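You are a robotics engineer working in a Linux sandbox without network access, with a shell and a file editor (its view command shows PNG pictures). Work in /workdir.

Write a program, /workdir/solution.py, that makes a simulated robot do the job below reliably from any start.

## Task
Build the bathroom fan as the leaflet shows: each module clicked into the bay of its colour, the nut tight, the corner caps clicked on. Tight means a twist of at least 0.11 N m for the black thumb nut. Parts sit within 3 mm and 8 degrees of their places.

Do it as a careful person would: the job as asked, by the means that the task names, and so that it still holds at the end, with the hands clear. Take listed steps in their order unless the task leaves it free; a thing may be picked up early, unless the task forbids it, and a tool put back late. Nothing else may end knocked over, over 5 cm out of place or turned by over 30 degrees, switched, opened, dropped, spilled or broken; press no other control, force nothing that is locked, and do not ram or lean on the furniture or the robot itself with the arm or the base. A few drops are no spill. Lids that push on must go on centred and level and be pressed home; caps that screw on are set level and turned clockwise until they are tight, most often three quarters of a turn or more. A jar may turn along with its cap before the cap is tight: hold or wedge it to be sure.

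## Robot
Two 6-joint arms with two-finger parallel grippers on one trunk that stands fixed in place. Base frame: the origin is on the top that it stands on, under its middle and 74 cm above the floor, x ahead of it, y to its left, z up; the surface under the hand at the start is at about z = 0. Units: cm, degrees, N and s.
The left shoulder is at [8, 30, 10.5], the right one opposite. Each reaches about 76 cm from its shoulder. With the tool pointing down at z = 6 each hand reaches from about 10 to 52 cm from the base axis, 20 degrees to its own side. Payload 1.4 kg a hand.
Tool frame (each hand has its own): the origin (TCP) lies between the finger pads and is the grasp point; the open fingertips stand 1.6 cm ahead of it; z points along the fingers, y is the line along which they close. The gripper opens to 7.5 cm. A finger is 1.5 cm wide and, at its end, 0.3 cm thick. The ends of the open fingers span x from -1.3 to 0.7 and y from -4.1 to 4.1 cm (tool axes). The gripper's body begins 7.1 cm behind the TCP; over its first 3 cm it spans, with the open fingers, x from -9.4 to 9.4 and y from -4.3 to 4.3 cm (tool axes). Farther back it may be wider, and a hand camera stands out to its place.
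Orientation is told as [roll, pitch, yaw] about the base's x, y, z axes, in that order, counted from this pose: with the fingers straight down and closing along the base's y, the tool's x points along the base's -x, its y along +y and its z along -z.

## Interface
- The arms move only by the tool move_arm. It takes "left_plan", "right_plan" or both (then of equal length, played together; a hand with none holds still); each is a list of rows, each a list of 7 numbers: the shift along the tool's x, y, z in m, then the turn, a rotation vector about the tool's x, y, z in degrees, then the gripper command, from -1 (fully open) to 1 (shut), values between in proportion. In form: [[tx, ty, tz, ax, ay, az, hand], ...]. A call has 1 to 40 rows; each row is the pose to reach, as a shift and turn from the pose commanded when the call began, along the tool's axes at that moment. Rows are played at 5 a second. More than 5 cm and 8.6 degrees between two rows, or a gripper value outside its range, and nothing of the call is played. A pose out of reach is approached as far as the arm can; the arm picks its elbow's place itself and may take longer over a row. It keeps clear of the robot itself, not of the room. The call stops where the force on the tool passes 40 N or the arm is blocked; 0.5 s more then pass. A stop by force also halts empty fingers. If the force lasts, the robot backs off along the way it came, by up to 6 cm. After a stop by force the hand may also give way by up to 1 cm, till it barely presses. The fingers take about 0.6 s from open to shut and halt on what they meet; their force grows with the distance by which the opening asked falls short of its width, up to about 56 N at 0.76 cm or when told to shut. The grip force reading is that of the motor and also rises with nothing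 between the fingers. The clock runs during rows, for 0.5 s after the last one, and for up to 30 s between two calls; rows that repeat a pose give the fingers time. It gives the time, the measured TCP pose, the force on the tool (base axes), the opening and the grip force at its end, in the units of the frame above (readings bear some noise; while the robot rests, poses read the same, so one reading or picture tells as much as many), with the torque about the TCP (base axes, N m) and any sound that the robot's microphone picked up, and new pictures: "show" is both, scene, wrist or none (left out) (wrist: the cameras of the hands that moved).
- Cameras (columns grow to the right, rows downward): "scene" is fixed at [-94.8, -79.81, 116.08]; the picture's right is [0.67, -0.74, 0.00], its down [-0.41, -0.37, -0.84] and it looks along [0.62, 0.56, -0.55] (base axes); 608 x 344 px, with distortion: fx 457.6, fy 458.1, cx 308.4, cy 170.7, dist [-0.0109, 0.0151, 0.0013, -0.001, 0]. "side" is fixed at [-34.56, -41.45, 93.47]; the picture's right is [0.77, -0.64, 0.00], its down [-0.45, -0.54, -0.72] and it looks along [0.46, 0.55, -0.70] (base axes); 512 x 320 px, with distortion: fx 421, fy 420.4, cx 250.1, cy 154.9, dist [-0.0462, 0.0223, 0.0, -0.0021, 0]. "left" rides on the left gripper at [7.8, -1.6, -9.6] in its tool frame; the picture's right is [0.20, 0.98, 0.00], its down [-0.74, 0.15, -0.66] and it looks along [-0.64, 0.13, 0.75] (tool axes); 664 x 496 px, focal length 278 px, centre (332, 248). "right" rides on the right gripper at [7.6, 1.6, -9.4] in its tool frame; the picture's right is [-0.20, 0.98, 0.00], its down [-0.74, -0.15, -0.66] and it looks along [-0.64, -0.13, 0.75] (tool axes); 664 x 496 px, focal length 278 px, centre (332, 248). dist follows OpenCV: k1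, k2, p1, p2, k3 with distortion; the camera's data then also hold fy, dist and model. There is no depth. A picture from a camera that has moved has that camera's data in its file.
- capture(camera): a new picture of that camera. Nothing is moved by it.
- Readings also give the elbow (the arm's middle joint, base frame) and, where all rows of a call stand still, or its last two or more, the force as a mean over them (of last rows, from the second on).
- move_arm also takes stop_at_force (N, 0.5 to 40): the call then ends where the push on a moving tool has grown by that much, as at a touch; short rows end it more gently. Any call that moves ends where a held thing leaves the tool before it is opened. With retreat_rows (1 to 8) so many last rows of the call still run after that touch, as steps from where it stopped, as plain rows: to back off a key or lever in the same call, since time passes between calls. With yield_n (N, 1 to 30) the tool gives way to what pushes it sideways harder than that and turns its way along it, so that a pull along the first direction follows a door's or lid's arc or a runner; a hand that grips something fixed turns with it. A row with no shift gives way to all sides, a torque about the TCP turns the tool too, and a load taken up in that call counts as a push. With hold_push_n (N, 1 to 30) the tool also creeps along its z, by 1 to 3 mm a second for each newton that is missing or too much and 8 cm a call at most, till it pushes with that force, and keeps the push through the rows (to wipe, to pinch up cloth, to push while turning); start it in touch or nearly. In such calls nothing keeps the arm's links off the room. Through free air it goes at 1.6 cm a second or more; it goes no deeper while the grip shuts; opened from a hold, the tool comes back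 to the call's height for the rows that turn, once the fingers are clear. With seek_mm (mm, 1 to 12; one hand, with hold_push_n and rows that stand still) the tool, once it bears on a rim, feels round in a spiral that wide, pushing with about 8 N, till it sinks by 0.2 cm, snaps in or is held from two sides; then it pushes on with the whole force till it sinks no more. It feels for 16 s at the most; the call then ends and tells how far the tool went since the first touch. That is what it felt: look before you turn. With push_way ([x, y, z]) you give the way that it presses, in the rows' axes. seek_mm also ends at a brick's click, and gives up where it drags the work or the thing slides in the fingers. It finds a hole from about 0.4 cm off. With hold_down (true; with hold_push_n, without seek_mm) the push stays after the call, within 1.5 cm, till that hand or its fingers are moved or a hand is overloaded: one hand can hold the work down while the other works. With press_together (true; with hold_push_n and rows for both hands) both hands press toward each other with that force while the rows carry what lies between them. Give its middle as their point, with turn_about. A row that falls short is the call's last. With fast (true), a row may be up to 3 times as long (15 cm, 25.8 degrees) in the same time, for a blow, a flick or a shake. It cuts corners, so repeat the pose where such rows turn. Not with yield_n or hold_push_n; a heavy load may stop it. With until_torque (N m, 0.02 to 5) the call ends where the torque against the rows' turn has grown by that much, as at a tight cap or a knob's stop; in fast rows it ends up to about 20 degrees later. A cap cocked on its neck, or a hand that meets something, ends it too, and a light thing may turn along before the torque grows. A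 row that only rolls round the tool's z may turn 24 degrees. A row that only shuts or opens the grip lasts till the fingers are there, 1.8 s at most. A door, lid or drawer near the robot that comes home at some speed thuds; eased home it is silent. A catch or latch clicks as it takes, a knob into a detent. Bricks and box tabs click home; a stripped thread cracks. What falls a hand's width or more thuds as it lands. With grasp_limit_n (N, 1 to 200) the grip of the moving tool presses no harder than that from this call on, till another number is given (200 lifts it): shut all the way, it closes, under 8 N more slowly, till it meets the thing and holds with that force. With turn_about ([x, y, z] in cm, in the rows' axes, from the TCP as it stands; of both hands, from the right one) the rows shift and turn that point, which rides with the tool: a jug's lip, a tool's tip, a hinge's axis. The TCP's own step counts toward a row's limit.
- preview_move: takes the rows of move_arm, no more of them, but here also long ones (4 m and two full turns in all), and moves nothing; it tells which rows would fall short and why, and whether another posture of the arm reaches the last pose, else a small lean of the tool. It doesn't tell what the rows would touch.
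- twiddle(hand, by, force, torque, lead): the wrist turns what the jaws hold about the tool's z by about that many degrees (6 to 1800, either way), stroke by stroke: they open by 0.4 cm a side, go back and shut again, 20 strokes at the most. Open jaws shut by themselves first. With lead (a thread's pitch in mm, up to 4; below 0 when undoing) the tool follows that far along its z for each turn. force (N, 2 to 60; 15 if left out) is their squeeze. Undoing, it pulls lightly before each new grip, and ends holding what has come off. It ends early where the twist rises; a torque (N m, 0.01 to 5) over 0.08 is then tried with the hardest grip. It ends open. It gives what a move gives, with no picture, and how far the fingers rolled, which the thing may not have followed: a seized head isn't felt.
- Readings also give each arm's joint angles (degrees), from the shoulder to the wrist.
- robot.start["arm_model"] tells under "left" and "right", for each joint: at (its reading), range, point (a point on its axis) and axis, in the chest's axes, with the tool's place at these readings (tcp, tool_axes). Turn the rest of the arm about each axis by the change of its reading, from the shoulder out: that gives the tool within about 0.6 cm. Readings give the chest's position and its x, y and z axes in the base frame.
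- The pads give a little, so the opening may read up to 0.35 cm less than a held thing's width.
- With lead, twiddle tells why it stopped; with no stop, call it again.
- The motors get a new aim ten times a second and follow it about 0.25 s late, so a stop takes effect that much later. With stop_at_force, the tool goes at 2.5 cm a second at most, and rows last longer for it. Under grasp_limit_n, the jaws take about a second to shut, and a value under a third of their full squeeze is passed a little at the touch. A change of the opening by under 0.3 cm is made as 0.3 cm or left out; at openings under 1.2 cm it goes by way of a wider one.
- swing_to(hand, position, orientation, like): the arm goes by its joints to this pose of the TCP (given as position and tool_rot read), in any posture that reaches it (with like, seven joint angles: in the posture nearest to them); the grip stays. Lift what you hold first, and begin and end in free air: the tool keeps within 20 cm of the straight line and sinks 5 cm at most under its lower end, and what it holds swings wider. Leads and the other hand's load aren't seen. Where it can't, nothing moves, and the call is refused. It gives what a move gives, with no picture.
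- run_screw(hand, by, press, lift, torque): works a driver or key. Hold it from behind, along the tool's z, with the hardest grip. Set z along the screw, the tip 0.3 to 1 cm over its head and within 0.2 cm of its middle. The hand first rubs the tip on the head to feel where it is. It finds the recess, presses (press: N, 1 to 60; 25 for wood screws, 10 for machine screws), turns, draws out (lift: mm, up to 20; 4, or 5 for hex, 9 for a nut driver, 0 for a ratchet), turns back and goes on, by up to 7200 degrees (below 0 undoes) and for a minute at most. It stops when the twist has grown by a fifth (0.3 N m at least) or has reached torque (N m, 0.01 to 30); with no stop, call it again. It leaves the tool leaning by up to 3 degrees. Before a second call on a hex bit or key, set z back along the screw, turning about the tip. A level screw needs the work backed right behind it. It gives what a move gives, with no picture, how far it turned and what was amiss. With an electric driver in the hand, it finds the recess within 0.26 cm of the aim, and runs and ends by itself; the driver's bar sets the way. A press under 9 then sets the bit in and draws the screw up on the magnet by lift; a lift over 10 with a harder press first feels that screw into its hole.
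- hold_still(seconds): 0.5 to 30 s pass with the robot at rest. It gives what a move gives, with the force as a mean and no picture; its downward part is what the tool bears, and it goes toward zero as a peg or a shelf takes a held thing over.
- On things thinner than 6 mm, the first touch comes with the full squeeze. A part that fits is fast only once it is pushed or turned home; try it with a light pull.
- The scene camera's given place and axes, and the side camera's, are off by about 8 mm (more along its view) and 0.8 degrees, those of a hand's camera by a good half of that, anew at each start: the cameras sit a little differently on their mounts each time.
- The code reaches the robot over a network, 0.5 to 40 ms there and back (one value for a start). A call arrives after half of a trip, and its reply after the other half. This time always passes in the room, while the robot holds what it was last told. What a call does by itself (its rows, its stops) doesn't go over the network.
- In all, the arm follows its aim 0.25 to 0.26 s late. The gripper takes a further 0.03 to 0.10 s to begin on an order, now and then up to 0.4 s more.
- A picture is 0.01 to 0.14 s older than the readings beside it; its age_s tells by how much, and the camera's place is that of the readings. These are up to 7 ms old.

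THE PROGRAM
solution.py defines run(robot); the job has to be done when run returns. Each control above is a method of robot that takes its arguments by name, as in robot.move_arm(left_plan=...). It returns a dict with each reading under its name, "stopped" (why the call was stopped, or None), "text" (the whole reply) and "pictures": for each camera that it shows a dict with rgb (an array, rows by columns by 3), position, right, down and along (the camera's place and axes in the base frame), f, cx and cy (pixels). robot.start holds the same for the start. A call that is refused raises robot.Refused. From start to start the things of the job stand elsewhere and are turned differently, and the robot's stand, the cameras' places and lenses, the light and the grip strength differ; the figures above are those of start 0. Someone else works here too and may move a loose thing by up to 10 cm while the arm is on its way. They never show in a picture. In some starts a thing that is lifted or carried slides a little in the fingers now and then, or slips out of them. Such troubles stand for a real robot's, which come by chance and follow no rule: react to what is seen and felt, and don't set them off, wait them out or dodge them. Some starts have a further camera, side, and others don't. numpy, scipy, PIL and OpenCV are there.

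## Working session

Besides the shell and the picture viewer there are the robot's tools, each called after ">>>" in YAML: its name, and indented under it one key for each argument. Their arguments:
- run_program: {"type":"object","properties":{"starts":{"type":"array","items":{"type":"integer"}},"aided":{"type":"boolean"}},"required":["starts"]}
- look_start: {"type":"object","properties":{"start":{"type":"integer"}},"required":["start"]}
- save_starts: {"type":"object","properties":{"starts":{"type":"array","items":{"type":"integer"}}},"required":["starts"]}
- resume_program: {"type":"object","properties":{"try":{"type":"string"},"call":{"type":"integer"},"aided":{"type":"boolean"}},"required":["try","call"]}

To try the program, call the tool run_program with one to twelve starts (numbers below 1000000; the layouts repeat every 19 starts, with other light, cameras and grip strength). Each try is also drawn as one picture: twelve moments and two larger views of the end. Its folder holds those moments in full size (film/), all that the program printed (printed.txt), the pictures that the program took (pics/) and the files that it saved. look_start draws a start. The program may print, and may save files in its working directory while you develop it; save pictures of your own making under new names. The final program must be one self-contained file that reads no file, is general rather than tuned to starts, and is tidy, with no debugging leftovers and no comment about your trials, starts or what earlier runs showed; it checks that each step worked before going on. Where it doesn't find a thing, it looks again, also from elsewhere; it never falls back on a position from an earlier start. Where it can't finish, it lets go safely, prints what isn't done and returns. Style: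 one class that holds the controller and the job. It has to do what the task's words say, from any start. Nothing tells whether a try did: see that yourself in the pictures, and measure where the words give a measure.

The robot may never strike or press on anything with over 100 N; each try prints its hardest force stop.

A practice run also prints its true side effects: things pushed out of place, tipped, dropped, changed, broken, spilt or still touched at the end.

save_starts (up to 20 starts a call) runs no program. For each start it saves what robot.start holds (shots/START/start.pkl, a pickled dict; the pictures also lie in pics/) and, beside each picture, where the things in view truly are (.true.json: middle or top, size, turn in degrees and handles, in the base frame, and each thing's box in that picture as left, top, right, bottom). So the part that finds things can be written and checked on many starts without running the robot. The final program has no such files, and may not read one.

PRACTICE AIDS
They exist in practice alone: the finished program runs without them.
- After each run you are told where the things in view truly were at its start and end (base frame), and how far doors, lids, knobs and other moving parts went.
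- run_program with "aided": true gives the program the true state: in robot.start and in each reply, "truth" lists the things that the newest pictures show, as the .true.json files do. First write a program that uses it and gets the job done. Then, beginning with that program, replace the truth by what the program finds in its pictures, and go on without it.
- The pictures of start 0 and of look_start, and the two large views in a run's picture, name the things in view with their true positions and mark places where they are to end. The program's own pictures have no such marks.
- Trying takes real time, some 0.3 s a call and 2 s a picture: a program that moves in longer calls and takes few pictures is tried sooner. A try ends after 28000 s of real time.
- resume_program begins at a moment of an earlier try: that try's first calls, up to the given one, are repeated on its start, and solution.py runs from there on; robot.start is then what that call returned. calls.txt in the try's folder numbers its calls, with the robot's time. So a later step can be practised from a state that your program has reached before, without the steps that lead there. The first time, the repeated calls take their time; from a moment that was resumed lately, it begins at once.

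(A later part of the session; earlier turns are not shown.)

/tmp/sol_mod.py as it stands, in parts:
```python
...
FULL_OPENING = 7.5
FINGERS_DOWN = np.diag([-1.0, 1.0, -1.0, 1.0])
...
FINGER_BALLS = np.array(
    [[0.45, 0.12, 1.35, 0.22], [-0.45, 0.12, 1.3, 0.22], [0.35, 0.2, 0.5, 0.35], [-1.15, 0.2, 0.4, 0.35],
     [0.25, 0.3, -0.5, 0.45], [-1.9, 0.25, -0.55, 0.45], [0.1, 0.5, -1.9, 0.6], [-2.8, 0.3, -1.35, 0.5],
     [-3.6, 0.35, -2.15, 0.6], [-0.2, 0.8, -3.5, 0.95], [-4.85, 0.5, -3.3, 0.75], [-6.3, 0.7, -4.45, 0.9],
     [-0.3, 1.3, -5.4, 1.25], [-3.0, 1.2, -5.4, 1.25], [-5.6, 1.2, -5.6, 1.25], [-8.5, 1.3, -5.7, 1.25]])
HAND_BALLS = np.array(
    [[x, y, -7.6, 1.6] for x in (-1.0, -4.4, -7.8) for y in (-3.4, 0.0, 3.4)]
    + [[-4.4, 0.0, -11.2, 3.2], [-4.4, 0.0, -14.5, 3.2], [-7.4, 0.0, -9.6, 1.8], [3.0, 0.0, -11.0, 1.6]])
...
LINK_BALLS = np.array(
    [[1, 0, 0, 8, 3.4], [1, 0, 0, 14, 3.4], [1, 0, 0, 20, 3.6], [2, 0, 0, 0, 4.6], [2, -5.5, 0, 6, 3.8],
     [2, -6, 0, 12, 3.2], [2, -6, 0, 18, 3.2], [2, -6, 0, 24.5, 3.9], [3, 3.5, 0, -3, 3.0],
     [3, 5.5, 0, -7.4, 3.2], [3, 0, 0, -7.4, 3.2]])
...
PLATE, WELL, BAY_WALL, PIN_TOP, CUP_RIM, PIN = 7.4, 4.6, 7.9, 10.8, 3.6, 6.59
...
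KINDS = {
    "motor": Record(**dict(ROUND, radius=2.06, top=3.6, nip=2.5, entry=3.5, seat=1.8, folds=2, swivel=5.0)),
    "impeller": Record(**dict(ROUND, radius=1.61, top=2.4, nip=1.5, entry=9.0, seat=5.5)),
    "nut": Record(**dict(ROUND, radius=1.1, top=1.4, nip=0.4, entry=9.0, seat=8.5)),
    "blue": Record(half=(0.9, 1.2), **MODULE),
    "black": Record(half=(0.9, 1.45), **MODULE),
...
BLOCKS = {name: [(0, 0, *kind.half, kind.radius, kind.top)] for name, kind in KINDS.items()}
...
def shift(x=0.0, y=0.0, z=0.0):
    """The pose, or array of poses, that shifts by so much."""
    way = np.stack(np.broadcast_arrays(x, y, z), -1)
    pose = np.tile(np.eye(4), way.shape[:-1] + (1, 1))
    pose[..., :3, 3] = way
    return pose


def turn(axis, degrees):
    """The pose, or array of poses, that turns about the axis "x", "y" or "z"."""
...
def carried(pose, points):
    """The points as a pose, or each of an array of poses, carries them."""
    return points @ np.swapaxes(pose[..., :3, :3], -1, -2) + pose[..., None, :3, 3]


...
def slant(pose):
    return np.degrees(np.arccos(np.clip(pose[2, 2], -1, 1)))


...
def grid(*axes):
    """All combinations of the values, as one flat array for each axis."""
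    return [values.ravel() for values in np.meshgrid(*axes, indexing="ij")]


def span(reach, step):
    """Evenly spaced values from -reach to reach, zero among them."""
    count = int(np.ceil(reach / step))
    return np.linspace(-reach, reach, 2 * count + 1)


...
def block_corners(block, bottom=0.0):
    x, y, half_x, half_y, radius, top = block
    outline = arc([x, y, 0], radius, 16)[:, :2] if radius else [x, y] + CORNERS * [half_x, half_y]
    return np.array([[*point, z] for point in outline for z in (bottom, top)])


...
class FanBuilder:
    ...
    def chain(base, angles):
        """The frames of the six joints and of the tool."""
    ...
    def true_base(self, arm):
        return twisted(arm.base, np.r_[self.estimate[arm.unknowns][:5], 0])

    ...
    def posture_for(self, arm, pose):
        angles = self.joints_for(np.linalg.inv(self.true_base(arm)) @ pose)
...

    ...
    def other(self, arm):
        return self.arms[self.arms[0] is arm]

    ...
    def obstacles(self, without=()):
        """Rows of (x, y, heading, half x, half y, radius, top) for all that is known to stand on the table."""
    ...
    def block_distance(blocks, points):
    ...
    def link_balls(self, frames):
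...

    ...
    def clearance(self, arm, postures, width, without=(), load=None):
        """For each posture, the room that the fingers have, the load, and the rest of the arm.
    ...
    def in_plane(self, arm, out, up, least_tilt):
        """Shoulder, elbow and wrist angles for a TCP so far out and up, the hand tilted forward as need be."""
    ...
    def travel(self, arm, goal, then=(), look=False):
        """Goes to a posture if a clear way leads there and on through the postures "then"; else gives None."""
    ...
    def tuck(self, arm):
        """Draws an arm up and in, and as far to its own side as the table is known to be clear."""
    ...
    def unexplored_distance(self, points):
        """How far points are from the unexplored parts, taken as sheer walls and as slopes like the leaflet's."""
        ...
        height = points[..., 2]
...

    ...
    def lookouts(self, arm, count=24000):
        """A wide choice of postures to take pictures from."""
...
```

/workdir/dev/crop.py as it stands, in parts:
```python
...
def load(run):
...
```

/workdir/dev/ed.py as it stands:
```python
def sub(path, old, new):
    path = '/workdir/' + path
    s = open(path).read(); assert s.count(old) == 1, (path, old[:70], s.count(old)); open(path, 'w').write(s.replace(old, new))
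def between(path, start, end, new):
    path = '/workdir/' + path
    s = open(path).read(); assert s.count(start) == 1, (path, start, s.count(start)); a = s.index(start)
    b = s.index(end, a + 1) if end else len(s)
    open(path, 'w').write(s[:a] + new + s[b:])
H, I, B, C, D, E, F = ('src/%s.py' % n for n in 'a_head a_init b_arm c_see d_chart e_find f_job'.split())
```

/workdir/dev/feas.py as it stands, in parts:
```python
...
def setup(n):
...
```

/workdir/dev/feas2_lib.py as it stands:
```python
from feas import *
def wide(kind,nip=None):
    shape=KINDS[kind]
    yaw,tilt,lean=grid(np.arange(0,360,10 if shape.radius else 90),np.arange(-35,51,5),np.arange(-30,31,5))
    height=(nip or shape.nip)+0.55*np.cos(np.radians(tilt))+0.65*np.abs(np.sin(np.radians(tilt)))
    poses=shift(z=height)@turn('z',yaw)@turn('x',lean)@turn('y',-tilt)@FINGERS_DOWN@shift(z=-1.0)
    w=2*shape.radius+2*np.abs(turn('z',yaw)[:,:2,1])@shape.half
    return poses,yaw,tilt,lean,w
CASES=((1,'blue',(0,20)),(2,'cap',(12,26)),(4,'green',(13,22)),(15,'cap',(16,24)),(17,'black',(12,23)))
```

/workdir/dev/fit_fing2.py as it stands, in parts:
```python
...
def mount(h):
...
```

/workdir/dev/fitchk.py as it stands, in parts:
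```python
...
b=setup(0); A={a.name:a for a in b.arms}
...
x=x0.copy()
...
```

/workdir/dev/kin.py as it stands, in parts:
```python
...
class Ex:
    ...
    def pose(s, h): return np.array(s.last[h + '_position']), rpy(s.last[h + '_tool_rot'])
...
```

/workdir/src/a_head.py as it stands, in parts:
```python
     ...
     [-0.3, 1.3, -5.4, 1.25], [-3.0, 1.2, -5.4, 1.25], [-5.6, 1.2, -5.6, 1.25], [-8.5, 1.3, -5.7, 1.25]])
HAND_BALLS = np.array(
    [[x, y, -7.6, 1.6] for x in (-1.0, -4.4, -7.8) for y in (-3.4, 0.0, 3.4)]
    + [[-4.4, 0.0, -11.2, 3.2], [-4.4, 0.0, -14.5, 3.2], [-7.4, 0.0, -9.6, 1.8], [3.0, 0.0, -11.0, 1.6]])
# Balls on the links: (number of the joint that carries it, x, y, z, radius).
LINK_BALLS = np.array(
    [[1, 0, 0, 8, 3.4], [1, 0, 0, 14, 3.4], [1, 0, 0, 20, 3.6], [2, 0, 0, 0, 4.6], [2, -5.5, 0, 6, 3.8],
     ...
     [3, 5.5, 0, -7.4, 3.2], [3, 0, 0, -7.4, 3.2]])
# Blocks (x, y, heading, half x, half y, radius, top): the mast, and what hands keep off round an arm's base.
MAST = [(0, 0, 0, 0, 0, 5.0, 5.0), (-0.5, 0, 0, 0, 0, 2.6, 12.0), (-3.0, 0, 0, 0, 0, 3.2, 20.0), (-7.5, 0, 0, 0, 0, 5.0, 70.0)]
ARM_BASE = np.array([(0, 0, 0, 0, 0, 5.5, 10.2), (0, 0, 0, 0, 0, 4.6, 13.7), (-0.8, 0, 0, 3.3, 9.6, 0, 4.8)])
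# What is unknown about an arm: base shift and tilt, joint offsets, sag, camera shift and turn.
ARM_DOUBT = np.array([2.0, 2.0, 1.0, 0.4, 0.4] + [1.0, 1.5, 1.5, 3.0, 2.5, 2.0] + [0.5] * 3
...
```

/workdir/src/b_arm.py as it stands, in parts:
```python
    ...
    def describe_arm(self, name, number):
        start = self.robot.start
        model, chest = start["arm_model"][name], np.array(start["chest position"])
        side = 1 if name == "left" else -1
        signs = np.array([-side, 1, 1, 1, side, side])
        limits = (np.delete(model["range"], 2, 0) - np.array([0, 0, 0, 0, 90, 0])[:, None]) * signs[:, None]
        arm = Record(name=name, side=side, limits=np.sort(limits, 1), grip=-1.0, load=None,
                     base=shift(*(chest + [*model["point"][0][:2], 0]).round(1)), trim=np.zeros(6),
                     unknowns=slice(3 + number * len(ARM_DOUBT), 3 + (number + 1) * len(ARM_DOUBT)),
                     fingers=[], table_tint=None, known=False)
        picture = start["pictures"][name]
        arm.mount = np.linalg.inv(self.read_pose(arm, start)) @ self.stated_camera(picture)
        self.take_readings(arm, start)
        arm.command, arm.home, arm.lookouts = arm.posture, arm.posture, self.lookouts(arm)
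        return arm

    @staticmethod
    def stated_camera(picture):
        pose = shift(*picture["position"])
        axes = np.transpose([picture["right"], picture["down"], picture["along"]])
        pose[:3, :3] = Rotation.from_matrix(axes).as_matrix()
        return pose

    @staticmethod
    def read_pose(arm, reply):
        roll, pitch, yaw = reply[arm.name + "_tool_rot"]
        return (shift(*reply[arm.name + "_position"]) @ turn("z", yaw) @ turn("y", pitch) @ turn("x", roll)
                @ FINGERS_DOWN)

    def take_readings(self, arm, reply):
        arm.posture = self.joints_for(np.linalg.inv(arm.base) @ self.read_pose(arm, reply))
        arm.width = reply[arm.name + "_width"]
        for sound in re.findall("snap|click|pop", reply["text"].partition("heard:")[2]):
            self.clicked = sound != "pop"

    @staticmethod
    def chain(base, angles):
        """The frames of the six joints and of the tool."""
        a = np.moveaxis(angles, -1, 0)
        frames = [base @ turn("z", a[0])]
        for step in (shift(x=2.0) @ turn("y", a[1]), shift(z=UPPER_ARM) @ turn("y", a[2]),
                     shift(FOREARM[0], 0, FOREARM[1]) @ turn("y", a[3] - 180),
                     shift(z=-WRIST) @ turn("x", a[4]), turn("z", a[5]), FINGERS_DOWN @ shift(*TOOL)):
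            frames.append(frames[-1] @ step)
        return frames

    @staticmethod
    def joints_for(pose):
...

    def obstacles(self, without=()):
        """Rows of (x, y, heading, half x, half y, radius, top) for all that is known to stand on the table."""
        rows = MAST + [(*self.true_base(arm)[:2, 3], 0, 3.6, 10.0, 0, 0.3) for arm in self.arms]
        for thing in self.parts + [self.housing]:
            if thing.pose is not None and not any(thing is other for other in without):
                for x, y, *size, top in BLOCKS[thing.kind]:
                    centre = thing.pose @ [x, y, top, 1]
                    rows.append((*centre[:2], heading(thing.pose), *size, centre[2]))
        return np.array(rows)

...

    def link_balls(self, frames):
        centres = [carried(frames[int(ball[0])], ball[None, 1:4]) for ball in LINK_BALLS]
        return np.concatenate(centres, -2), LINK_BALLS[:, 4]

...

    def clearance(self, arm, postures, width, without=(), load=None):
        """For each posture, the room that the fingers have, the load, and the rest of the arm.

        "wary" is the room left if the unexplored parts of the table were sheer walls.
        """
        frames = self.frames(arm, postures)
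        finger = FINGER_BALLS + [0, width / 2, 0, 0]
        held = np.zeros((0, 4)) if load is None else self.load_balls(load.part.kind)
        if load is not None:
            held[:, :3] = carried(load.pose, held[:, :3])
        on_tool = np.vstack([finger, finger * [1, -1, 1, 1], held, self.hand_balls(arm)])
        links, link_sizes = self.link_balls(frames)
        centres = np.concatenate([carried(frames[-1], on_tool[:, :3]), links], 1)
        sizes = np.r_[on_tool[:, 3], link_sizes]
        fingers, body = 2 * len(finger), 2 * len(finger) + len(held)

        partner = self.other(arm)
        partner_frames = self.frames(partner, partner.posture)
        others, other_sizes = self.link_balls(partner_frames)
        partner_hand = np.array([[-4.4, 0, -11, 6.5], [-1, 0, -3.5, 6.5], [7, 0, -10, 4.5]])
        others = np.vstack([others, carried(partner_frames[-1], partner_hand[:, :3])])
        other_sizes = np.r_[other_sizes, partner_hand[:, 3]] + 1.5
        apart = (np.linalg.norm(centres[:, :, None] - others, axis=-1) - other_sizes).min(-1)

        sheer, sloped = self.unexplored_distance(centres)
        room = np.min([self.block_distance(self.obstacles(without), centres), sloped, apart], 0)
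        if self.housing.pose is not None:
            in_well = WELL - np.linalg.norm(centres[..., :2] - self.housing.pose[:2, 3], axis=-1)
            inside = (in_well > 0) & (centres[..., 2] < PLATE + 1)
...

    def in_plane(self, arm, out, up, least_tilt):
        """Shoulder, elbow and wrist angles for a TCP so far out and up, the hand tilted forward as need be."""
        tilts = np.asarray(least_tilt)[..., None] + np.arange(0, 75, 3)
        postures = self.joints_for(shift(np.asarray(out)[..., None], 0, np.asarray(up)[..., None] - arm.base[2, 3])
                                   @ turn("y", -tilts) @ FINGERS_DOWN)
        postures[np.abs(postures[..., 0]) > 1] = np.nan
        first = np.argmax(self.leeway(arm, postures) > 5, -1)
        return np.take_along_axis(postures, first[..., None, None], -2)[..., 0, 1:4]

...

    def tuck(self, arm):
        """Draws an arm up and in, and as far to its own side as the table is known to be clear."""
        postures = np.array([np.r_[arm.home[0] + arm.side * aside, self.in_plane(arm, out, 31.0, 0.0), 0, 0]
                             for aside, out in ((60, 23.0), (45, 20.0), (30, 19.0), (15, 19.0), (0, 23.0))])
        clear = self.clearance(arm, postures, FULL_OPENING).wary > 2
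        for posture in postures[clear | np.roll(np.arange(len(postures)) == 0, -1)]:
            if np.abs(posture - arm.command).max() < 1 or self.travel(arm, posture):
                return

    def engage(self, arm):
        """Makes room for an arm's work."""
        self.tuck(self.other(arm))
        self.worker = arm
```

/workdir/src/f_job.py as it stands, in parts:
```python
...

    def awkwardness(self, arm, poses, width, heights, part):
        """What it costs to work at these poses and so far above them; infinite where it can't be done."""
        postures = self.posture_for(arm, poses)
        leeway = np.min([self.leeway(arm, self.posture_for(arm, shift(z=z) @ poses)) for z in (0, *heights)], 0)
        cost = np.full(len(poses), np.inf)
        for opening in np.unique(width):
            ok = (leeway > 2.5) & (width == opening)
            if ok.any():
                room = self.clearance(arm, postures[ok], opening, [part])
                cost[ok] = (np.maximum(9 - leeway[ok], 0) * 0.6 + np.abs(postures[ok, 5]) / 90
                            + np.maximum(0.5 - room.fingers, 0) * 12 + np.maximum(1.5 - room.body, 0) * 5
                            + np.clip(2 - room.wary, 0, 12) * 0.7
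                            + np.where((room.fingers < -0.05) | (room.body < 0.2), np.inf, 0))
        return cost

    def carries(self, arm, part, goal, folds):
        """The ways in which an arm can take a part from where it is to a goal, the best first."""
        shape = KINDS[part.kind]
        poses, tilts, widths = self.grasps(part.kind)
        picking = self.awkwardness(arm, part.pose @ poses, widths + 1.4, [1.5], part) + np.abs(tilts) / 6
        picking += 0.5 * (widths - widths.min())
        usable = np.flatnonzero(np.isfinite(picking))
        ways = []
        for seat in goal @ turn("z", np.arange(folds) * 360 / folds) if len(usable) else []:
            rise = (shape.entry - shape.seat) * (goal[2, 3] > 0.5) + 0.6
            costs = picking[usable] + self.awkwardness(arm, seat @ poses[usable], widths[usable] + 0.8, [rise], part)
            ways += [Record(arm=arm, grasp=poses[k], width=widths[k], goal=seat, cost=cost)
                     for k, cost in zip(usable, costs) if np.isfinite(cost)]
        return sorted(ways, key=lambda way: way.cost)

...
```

```bash
cd /workdir/dev && python3 - <<'EOF'
from ed import *
between(H,"HAND_BALLS = np.array(","# Balls on the links",'''HAND_BALLS = np.array(
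    [[x, y, -7.8, 1.5] for x in (-1.0, -4.4, -7.8) for y in (-3.3, 0.0, 3.3)]
    + [[-4.4, 0.0, -11.2, 3.2], [-4.4, 0.0, -14.5, 3.2], [3.0, 0.0, -11.0, 1.6]])
CAMERA_SIZE = 2.3
''')
between(H,"# Blocks (x, y, heading","# What is unknown",'''# The mast as blocks (x, y, heading, half x, half y, radius, top).
MAST = [(0, 0, 0, 0, 0, 4.5, 5.0), (-0.5, 0, 0, 0, 0, 2.4, 12.0), (-3.0, 0, 0, 0, 0, 2.6, 22.0), (-7.5, 0, 0, 0, 0, 4.0, 70.0)]
# Balls that the robot keeps its hands out of: at the mast's foot, along an arm's base, and on its first links.
FOOT_BALLS = np.array([[-1.0, 0, 2.0, 4.9], [0.5, 0, 3.2, 4.9], [0, 0, 8.5, 3.3]])
BASE_BALLS = np.array([[0.55, y, -6.3, 3.92] for y in np.linspace(-7.6, 7.6, 11)])
ROOT_BALLS = np.array([[0, 1.6, 0, 0.1, 5.2], [1, 0.6, 0, 27, 6.3]] + [[1, 1 - z / 10, 0, z, 4.15] for z in range(3, 23, 3)])
''')
between(B,"    def obstacles(self","        for thing in self.parts",'''    def obstacles(self, without=()):
        """Rows of (x, y, heading, half x, half y, radius, top) for all that is known to stand on the table."""
        rows = MAST + [(*self.true_base(arm)[:2, 3], 0, *size) for arm in self.arms for size in ((3.6, 10, 0, 0.3), (0, 0, 3.8, 5))]
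''')
between(B,"    def link_balls(self","    @staticmethod\n    def load_balls",'''    @staticmethod
    def balls_on(frames, balls):
        """Where balls are that ride on these frames."""
        return np.concatenate([carried(frames[int(ball[0])], ball[None, 1:4]) for ball in balls], -2)

    @staticmethod
    def ball_distance(centres, sizes, points):
        return (np.linalg.norm(points[..., None, :] - centres[..., None, :, :], axis=-1) - sizes).min(-1)

    @staticmethod
    def hand_balls(arm, width):
        """Balls that cover the fingers and then the rest of the hand; the camera's is the last."""
        finger = FINGER_BALLS + [0, width / 2, 0, 0]
        return np.vstack([finger, finger * [1, -1, 1, 1], HAND_BALLS, np.r_[arm.mount[:3, 3] - 1.1 * arm.mount[:3, 2], CAMERA_SIZE]])

    def elbow_room(self, arm, postures, width):
        """For each posture, how far it is from where the robot would hold the arm back from itself."""
        partner, hand = self.other(arm), self.hand_balls(arm, width)
        frames, partner_frames = self.chain(arm.base, postures), self.chain(partner.base, partner.posture)
        centres = np.concatenate([carried(frames[-1], hand[:, :3]), self.balls_on(frames, LINK_BALLS[5:])], 1)
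        sizes = np.r_[hand[:, 3] - np.r_[[0] * 2 * len(FINGER_BALLS), [0.4] * len(HAND_BALLS), 1.5], LINK_BALLS[5:, 4] - 0.2]
        standing = np.vstack(
            [FOOT_BALLS, np.c_[self.balls_on(partner_frames, ROOT_BALLS), ROOT_BALLS[:, 4]],
             np.c_[self.balls_on(partner_frames, LINK_BALLS[4:]), LINK_BALLS[4:, 4] + 2],
             np.c_[carried(partner_frames[-1], np.array([[-4.4, 0, -11], [-1, 0, -3.5], [7, 0, -10]])), [8.5, 8.5, 6.5]]]
            + [BASE_BALLS + np.r_[each.base[:3, 3], 0] for each in self.arms])
        room = self.ball_distance(standing[:, :3], standing[:, 3], centres) - sizes
        own = self.ball_distance(self.balls_on(frames, ROOT_BALLS), ROOT_BALLS[:, 4], centres) - sizes
        return np.minimum(room.min(1), np.delete(own, len(hand), 1).min(1))

''')
between(B,"    def clearance(self","    def in_plane",'''    def clearance(self, arm, postures, width, without=(), load=None):
        """For each posture, the room that the fingers have, the rest of the arm, and all of it with its load.

        "wary" is the room left if the unexplored parts of the table were sheer walls.
        """
        frames, on_tool = self.frames(arm, postures), self.hand_balls(arm, width)
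        held = np.zeros((0, 3)) if load is None else carried(load.pose, self.load_points(load.part.kind))
        centres = np.concatenate([carried(frames[-1], np.vstack([held, on_tool[:, :3]])), self.balls_on(frames, LINK_BALLS)], 1)
        sizes = np.r_[np.zeros(len(held)), on_tool[:, 3], LINK_BALLS[:, 4]]
        sheer, sloped = self.unexplored_distance(centres)
        room = np.minimum(self.block_distance(self.obstacles(without), centres), sloped)
        if self.housing.pose is not None:
            in_well = WELL - np.linalg.norm(centres[..., :2] - self.housing.pose[:2, 3], axis=-1)
            inside = (in_well > 0) & (centres[..., 2] < PLATE + 1)
            room[inside] = np.hypot(in_well, np.maximum(centres[..., 2] - PLATE, 0))[inside]
        body = len(held) + 2 * len(FINGER_BALLS)
        off_all, own = np.minimum(room, centres[..., 2]) - sizes, self.elbow_room(arm, postures, width)
        return Record(fingers=(room - sizes)[:, len(held):body].min(1), body=off_all[:, body:].min(1), own=own,
                      all=np.minimum(off_all.min(1), own + 0.3), wary=(sheer - sizes).min(1))

''')
between(B,"    @staticmethod\n    def load_balls","    def clearance",'''    @staticmethod
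    def load_points(kind):
        """Points on the outside of a held part."""
        points = np.vstack([block_corners(block) for block in BLOCKS[kind]])
        if kind == "grille":
            return np.vstack([points, np.stack(grid(span(8, 1.2), span(8, 1.2), [0.0]), 1)])
        return points[::3] if len(points) > 8 else points

''')
EOF
cat > chk3.py <<'EOF'
exec(open('fitchk.py').read().split('N=len(S)')[0])
d=[]
for name,w,op,p,isb,tag,why in S:
    arm=A[name]; b.other(arm).posture=op
    r=b.clearance(arm,p[None],w) if 0 else None
    d.append((b.elbow_room(arm,p[None],w)[0],isb,tag))
for t in ('own','mast','other'): print(t,np.percentile([x[0] for x in d if x[1] and x[2]==t],[2,10,25,50,75,90,98]))
EOF
python3 chk3.py
```

```text
own [-0.68 -0.29 -0.06  0.17  0.5   0.81  1.31]
mast [-0.71 -0.22  0.01  0.2   0.53  1.3   5.93]
other [-1.   -0.42 -0.14  0.07  0.46  1.01  1.59]
```

```bash
cd /workdir/dev && python3 - <<'EOF'
from ed import *
sub(B,"self.chain(partner.base, partner.posture)","self.chain(partner.base, partner.parked)")
sub(B,"        arm.command, arm.home, arm.lookouts = arm.posture, arm.posture, self.lookouts(arm)\n","        arm.command = arm.home = arm.parked = arm.posture\n        arm.lookouts = self.lookouts(arm)\n")
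between(B,"    def tuck(self","    def engage",'''    def tuck(self, arm):
        """Draws an arm up and in, and as far to its own side as the table is known to be clear."""
        postures = np.array([np.r_[arm.home[0] + arm.side * aside, self.in_plane(arm, out, 31.0, 0.0), 0, 0]
                             for aside, out in ((90, 20.0), (60, 23.0), (45, 20.0), (30, 19.0), (15, 19.0), (0, 23.0))])
        clear = self.clearance(arm, postures, FULL_OPENING).wary > 2
        for posture in np.vstack([postures[clear], postures[-1:]]):
            if np.abs(posture - arm.command).max() < 1 or self.travel(arm, posture):
                break
        arm.parked = arm.command

''')
between(F,"    def awkwardness(self","    def carries",'''    @staticmethod
    def pinches(kind):
        """Like grasps, but by the part's upper edge and with the hand leaning any way: for cramped places."""
        shape = KINDS[kind]
        yaw, tilt, lean = grid(np.arange(0, 360, 10 if shape.radius else 90), np.arange(-40, 51, 5), span(25, 5))
        length, half_width = (shape.half @ np.abs(turn("z", yaw)[:, :2, :2])).T.round(2)
        rise = (half_width + shape.radius) * np.abs(np.sin(np.radians(lean)))
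        spots = shift(-np.maximum(length - 0.55, 0) * np.clip(tilt / 20, -1, 1), 0, shape.top - 0.35 - rise)
        poses = turn("z", yaw) @ spots @ turn("x", lean) @ turn("y", -tilt) @ FINGERS_DOWN @ shift(z=-1.3)
        usable = shape.top - 2.4 * rise - 0.65 * np.abs(np.sin(np.radians(tilt))) > 0.3
        return poses[usable], (15 + np.abs(tilt) / 2 + np.abs(lean))[usable], 2 * (half_width + shape.radius)[usable]

    def awkwardness(self, arm, poses, width, heights, part):
        """What it costs to work at these poses and so far above them; infinite where it can't be done."""
        postures = self.posture_for(arm, poses)
        leeway = np.min([self.leeway(arm, self.posture_for(arm, shift(z=z) @ poses)) for z in (0, *heights)], 0)
        cost = np.full(len(poses), np.inf)
        for opening in np.unique(width):
            ok = (leeway > 2.5) & (width == opening)
            if ok.any():
                room = self.clearance(arm, postures[ok], opening, [part])
                own = np.minimum(room.own, self.elbow_room(arm, self.posture_for(arm, shift(z=max(heights)) @ poses[ok]), opening))
                cost[ok] = (np.maximum(9 - leeway[ok], 0) * 0.6 + np.abs(postures[ok, 5]) / 90
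                            + np.maximum(0.5 - room.fingers, 0) * 12 + np.maximum(1.5 - room.body, 0) * 5
                            + np.maximum(1.3 - own, 0) * 10 + np.clip(2 - room.wary, 0, 12) * 0.7
                            + np.where(np.min([room.fingers, room.body, own], 0) < -0.2, np.inf, 0))
        return cost

''')
EOF
cat > feas5.py <<'EOF'
from feas2_lib import *
for n,kind,xy in CASES:
    b=setup(n); p=min((p for p in b.parts if p.pose is not None),key=lambda p:np.linalg.norm(p.pose[:2,3]-xy))
    for q in b.parts:
        if q.kind==kind: break
        q.pose,q.fitted=b.housing.pose@q.seat,True
    for park in (60,90):
      for arm in b.arms: arm.parked=arm.posture*[0,1,1,1,1,1]+[arm.side*park,0,0,0,0,0]
      for arm in b.arms[park>60:]:
       for fam in (b.grasps,b.pinches):
        poses,st,w=fam(kind)
        c=b.awkwardness(arm,p.pose@poses,w+0.8,[1.5],p)+np.abs(st)/6
        for k in np.argsort(c)[:2]:
            if np.isfinite(c[k]):
                P=b.posture_for(arm,p.pose@poses[k]); r=b.clearance(arm,P[None],w[k]+0.8,[p])
                print(n,kind,arm.name,park,fam.__name__,np.isfinite(c).sum(),'cost %.1f slant %.0f lean %.0f fingers %.1f body %.1f own %.1f'%(c[k],180-slant(poses[k]),np.degrees(np.arcsin(poses[k][2,1])),r.fingers[0],r.body[0],r.own[0]),P)
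EOF
time python3 feas5.py
```

```text
1 blue left 60 grasps 18 cost 8.9 slant 5 lean 0 fingers 0.7 body 5.3 own 0.6 [-146.3  -32.   151.8   61.7    4.8  -73.7]
1 blue left 60 grasps 18 cost 9.7 slant 10 lean 0 fingers 0.8 body 5.1 own 0.6 [-152.8  -29.   151.7   61.1    9.2  -66.9]
1 blue left 60 pinches 184 cost 5.3 slant 16 lean -5 fingers 1.3 body 5.8 own 1.4 [-157.8  -19.1  148.2   62.3   10.9  -61.8]
1 blue left 60 pinches 184 cost 5.3 slant 11 lean -5 fingers 1.2 body 6.0 own 1.3 [-151.9  -22.9  148.5   62.7    7.4  -68. ]
1 blue right 60 grasps 2 cost 17.3 slant 25 lean 0 fingers 1.5 body 1.4 own 0.1 [ 99.4  43.9  66.9  52.3 -18.7 -46.6]
1 blue right 60 grasps 2 cost 18.9 slant 30 lean 0 fingers 1.5 body 0.5 own 0.5 [100.8  40.5  73.7  45.7 -22.8 -46.7]
1 blue right 60 pinches 51 cost 11.0 slant 38 lean 15 fingers 1.6 body 1.4 own 1.1 [ 99.1  28.2  98.9  18.8 -17.1 -48.6]
1 blue right 60 pinches 51 cost 12.2 slant 36 lean 10 fingers 1.7 body 0.9 own 1.2 [100.4  30.7  93.3  25.5 -20.6 -47.9]
1 blue right 90 grasps 3 cost 17.3 slant 25 lean 0 fingers 1.5 body 1.4 own 0.1 [ 99.4  43.9  66.9  52.3 -18.7 -46.6]
1 blue right 90 grasps 3 cost 18.2 slant 10 lean 0 fingers 0.8 body 1.1 own -0.0 [97.3 59.4 37.6 75.5  6.8 42.2]
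1 blue right 90 pinches 55 cost 11.0 slant 38 lean 15 fingers 1.6 body 1.4 own 1.1 [ 99.1  28.2  98.9  18.8 -17.1 -48.6]
1 blue right 90 pinches 55 cost 12.2 slant 36 lean 10 fingers 1.7 body 0.9 own 1.2 [100.4  30.7  93.3  25.5 -20.6 -47.9]
4 green left 60 grasps 1 cost 26.8 slant 20 lean 0 fingers -0.2 body 1.9 own -0.1 [-58.6 -34.5 150.4  66.8  19.8  98. ]
4 green left 60 pinches 8 cost 19.8 slant 27 lean -25 fingers 1.4 body 1.6 own 0.1 [-74.    0.8 136.7  69.3  -0.2 -69.2]
4 green left 60 pinches 8 cost 21.5 slant 22 lean -20 fingers 1.6 body 1.7 own -0.1 [-75.7  -4.4 139.3  67.3   1.  -66.9]
4 green right 60 grasps 1 cost 26.2 slant 20 lean 0 fingers -0.2 body 1.9 own -0.1 [ 83.3  54.9  46.6  64.  -13.8 -42.5]
4 green right 60 pinches 2 cost 25.8 slant 50 lean 25 fingers 0.8 body 1.5 own -0.2 [ 85.7  24.9 113.1  -5.6 -18.  -49.2]
4 green right 60 pinches 2 cost 27.2 slant 46 lean 25 fingers 0.2 body 2.0 own -0.0 [ 83.9  25.6 109.3   0.5 -13.  -48.8]
4 green right 90 pinches 2 cost 25.8 slant 50 lean 25 fingers 0.8 body 1.5 own -0.2 [ 85.7  24.9 113.1  -5.6 -18.  -49.2]
4 green right 90 pinches 2 cost 27.2 slant 46 lean 25 fingers 0.2 body 2.0 own -0.0 [ 83.9  25.6 109.3   0.5 -13.  -48.8]
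15 cap left 60 pinches 8 cost 28.6 slant 21 lean 15 fingers 0.1 body 0.9 own -0.1 [-73.9 -22.4 152.2  56.6  20.1 -26. ]
15 cap left 60 pinches 8 cost 28.7 slant 18 lean 15 fingers 0.0 body 0.8 own -0.1 [-71.4 -29.7 154.1  56.5  17.9 -30.2]
15 cap right 60 pinches 3 cost 32.5 slant 36 lean -10 fingers -0.1 body 0.8 own -0.2 [ 84.8  46.1  68.3  33.6 -18.1  -9.4]
15 cap right 60 pinches 3 cost 33.8 slant 45 lean -5 fingers -0.1 body 0.2 own 0.0 [ 84.   37.4  88.2  11.4 -15.4  -8.8]
15 cap right 90 pinches 2 cost 33.8 slant 45 lean -5 fingers -0.1 body 0.2 own 0.0 [ 84.   37.4  88.2  11.4 -15.4  -8.8]
15 cap right 90 pinches 2 cost 34.2 slant 46 lean -10 fingers -0.2 body -0.0 own 0.3 [ 83.7  36.5  90.6   8.3 -11.8   2.3]
real	0m9.788s
user	0m7.084s
sys	0m2.059s
```

```bash
cd /workdir/dev && cat > feas6.py <<'EOF'
from feas2_lib import *
for n,kind,xy in CASES:
    b=setup(n); p=min((p for p in b.parts if p.pose is not None),key=lambda p:np.linalg.norm(p.pose[:2,3]-xy))
    for q in b.parts:
        if q.kind==kind: break
        q.pose,q.fitted=b.housing.pose@q.seat,True
    for arm in b.arms: arm.parked=arm.posture*[0,1,1,1,1,1]+[arm.side*60,0,0,0,0,0]
    yaw,tilt,lean=grid(np.arange(0,360,10),np.arange(-40,61,5),span(45,5))
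    R=turn('z',yaw)@turn('x',lean)@turn('y',-tilt)@FINGERS_DOWN
    tip=np.c_[np.clip(-8*R[:,2,0],-.55,.55),np.clip(-4*R[:,2,1],-.2,.2),np.full(len(R),1.55)]
    poses=shift(*p.pose[:2,3],KINDS[kind].top)@R@shift(*-tip.T)
    for arm in b.arms:
        P=b.posture_for(arm,poses); ok=np.flatnonzero(b.leeway(arm,P)>3)
        r=b.clearance(arm,P[ok],0,[p]); sc=np.min([r.fingers,r.body,r.own-0.15],0)
        sl=180-np.degrees(np.arccos(R[ok,2,2]))
        for L in (20,35,60):
            s=np.flatnonzero(sl<=L)
            if not len(s): continue
            k=s[np.argmax(sc[s])]; j=ok[k]
            print(n,kind,arm.name,L,(sc[s]>0.2).sum(),'yaw %d tilt %d lean %d fingers %.1f body %.1f own %.1f'%(yaw[j],tilt[j],lean[j],r.fingers[k],r.body[k],r.own[k]),P[j])
EOF
time python3 feas6.py
```

```text
1 blue left 20 584 yaw 180 tilt 5 lean -15 fingers 2.4 body 3.2 own 2.5 [-120.4  -14.6  139.6   65.6  -11.9  -60.1]
1 blue left 35 1525 yaw 170 tilt 5 lean -20 fingers 2.4 body 2.4 own 2.6 [-121.7   -8.9  136.8   69.   -11.9  -69.2]
1 blue left 60 2737 yaw 130 tilt -20 lean -45 fingers 2.4 body 2.5 own 2.8 [-153.6   17.8  130.4   79.4   10.1  -80.3]
1 blue right 20 66 yaw 210 tilt 5 lean -15 fingers 2.4 body 2.0 own 2.4 [ 97.9  37.1  77.3  53.5  10.2 111.7]
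1 blue right 35 352 yaw 210 tilt 5 lean -30 fingers 2.4 body 2.7 own 2.4 [ 95.5  26.1 100.2  27.9  16.6 112. ]
1 blue right 60 798 yaw 210 tilt 5 lean -30 fingers 2.4 body 2.7 own 2.4 [ 95.5  26.1 100.2  27.9  16.6 112. ]
2 cap left 20 0 yaw 270 tilt -15 lean -5 fingers 2.3 body 0.2 own -0.2 [-58.7 -18.7 146.9  67.1   3.6 -31.4]
2 cap left 35 0 yaw 260 tilt -20 lean -10 fingers 2.1 body 0.8 own 0.2 [-63.3 -11.6 145.2  68.3   4.2 -37.6]
2 cap left 60 0 yaw 260 tilt -20 lean -10 fingers 2.1 body 0.8 own 0.2 [-63.3 -11.6 145.2  68.3   4.2 -37.6]
2 cap right 20 0 yaw 340 tilt 10 lean 15 fingers -1.1 body 0.5 own -1.0 [  82.9   59.6   37.4   70.5  -13.1 -102.8]
2 cap right 35 1 yaw 70 tilt 30 lean 10 fingers 1.5 body 0.7 own 0.4 [ 81.6  49.3  59.   40.3   2.7 -15. ]
2 cap right 60 7 yaw 80 tilt 35 lean 10 fingers 2.2 body 0.6 own 0.6 [80.7 45.1 68.2 31.1  7.8 -6.4]
4 green left 20 146 yaw 250 tilt -15 lean -5 fingers 1.9 body 1.7 own 1.8 [-71.3 -10.9 140.7  65.1   5.5 -38.6]
4 green left 35 333 yaw 250 tilt -15 lean -5 fingers 1.9 body 1.7 own 1.8 [-71.3 -10.9 140.7  65.1   5.5 -38.6]
4 green left 60 661 yaw 240 tilt -35 lean -15 fingers 2.5 body 1.9 own 2.0 [-81.4  11.5 132.8  72.   11.1 -39.7]
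4 green right 20 17 yaw 60 tilt 20 lean 0 fingers 1.3 body 2.3 own 1.5 [ 82.5  52.8  48.7  60.   -7.5 -21.3]
4 green right 35 136 yaw 80 tilt 35 lean 0 fingers 2.2 body 1.7 own 1.9 [82.1 34.9 84.2 25.9 -1.2 -1.7]
4 green right 60 505 yaw 80 tilt 35 lean 0 fingers 2.2 body 1.7 own 1.9 [82.1 34.9 84.2 25.9 -1.2 -1.7]
15 cap left 20 0 yaw 270 tilt -5 lean 15 fingers 0.7 body 0.3 own 0.3 [-63.3 -33.1 152.   58.8  15.6 -26.4]
15 cap left 35 8 yaw 260 tilt -15 lean 15 fingers 1.0 body 0.8 own 0.8 [-71.4 -23.5 150.4  59.7  20.1 -25.5]
15 cap left 60 10 yaw 260 tilt -15 lean 15 fingers 1.0 body 0.8 own 0.8 [-71.4 -23.5 150.4  59.7  20.1 -25.5]
15 cap right 20 0 yaw 180 tilt 5 lean -15 fingers 0.7 body -0.3 own -0.3 [82.5 53.7 49.1 62.9  6.9 97.3]
15 cap right 35 0 yaw 60 tilt 35 lean 0 fingers 0.1 body 0.3 own 2.2 [ 82.2  44.5  68.3  34.2 -12.5 -18.5]
15 cap right 60 29 yaw 60 tilt 50 lean 0 fingers 0.8 body 0.6 own 0.8 [ 84.3  34.6  93.4   4.6 -18.4 -16.2]
17 black left 20 19 yaw 270 tilt 5 lean -15 fingers 1.9 body 0.8 own 0.8 [-44.5 -24.1 145.4  66.  -14.1 -45.7]
17 black left 35 49 yaw 270 tilt 5 lean -15 fingers 1.9 body 0.8 own 0.8 [-44.5 -24.1 145.4  66.  -14.1 -45.7]
17 black left 60 57 yaw 270 tilt 5 lean -15 fingers 1.9 body 0.8 own 0.8 [-44.5 -24.1 145.4  66.  -14.1 -45.7]
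17 black right 20 4 yaw 30 tilt 10 lean 10 fingers 0.3 body 2.0 own 0.5 [ 80.5  64.4  26.8  74.8  -1.4 -51.2]
17 black right 35 35 yaw 70 tilt 15 lean 20 fingers 0.9 body 0.7 own 0.9 [ 77.3  61.5  34.5  65.8  17.1 -12.8]
17 black right 60 71 yaw 70 tilt 15 lean 20 fingers 0.9 body 0.7 own 0.9 [ 77.3  61.5  34.5  65.8  17.1 -12.8]
real	0m23.346s
user	0m14.831s
sys	0m6.213s
```

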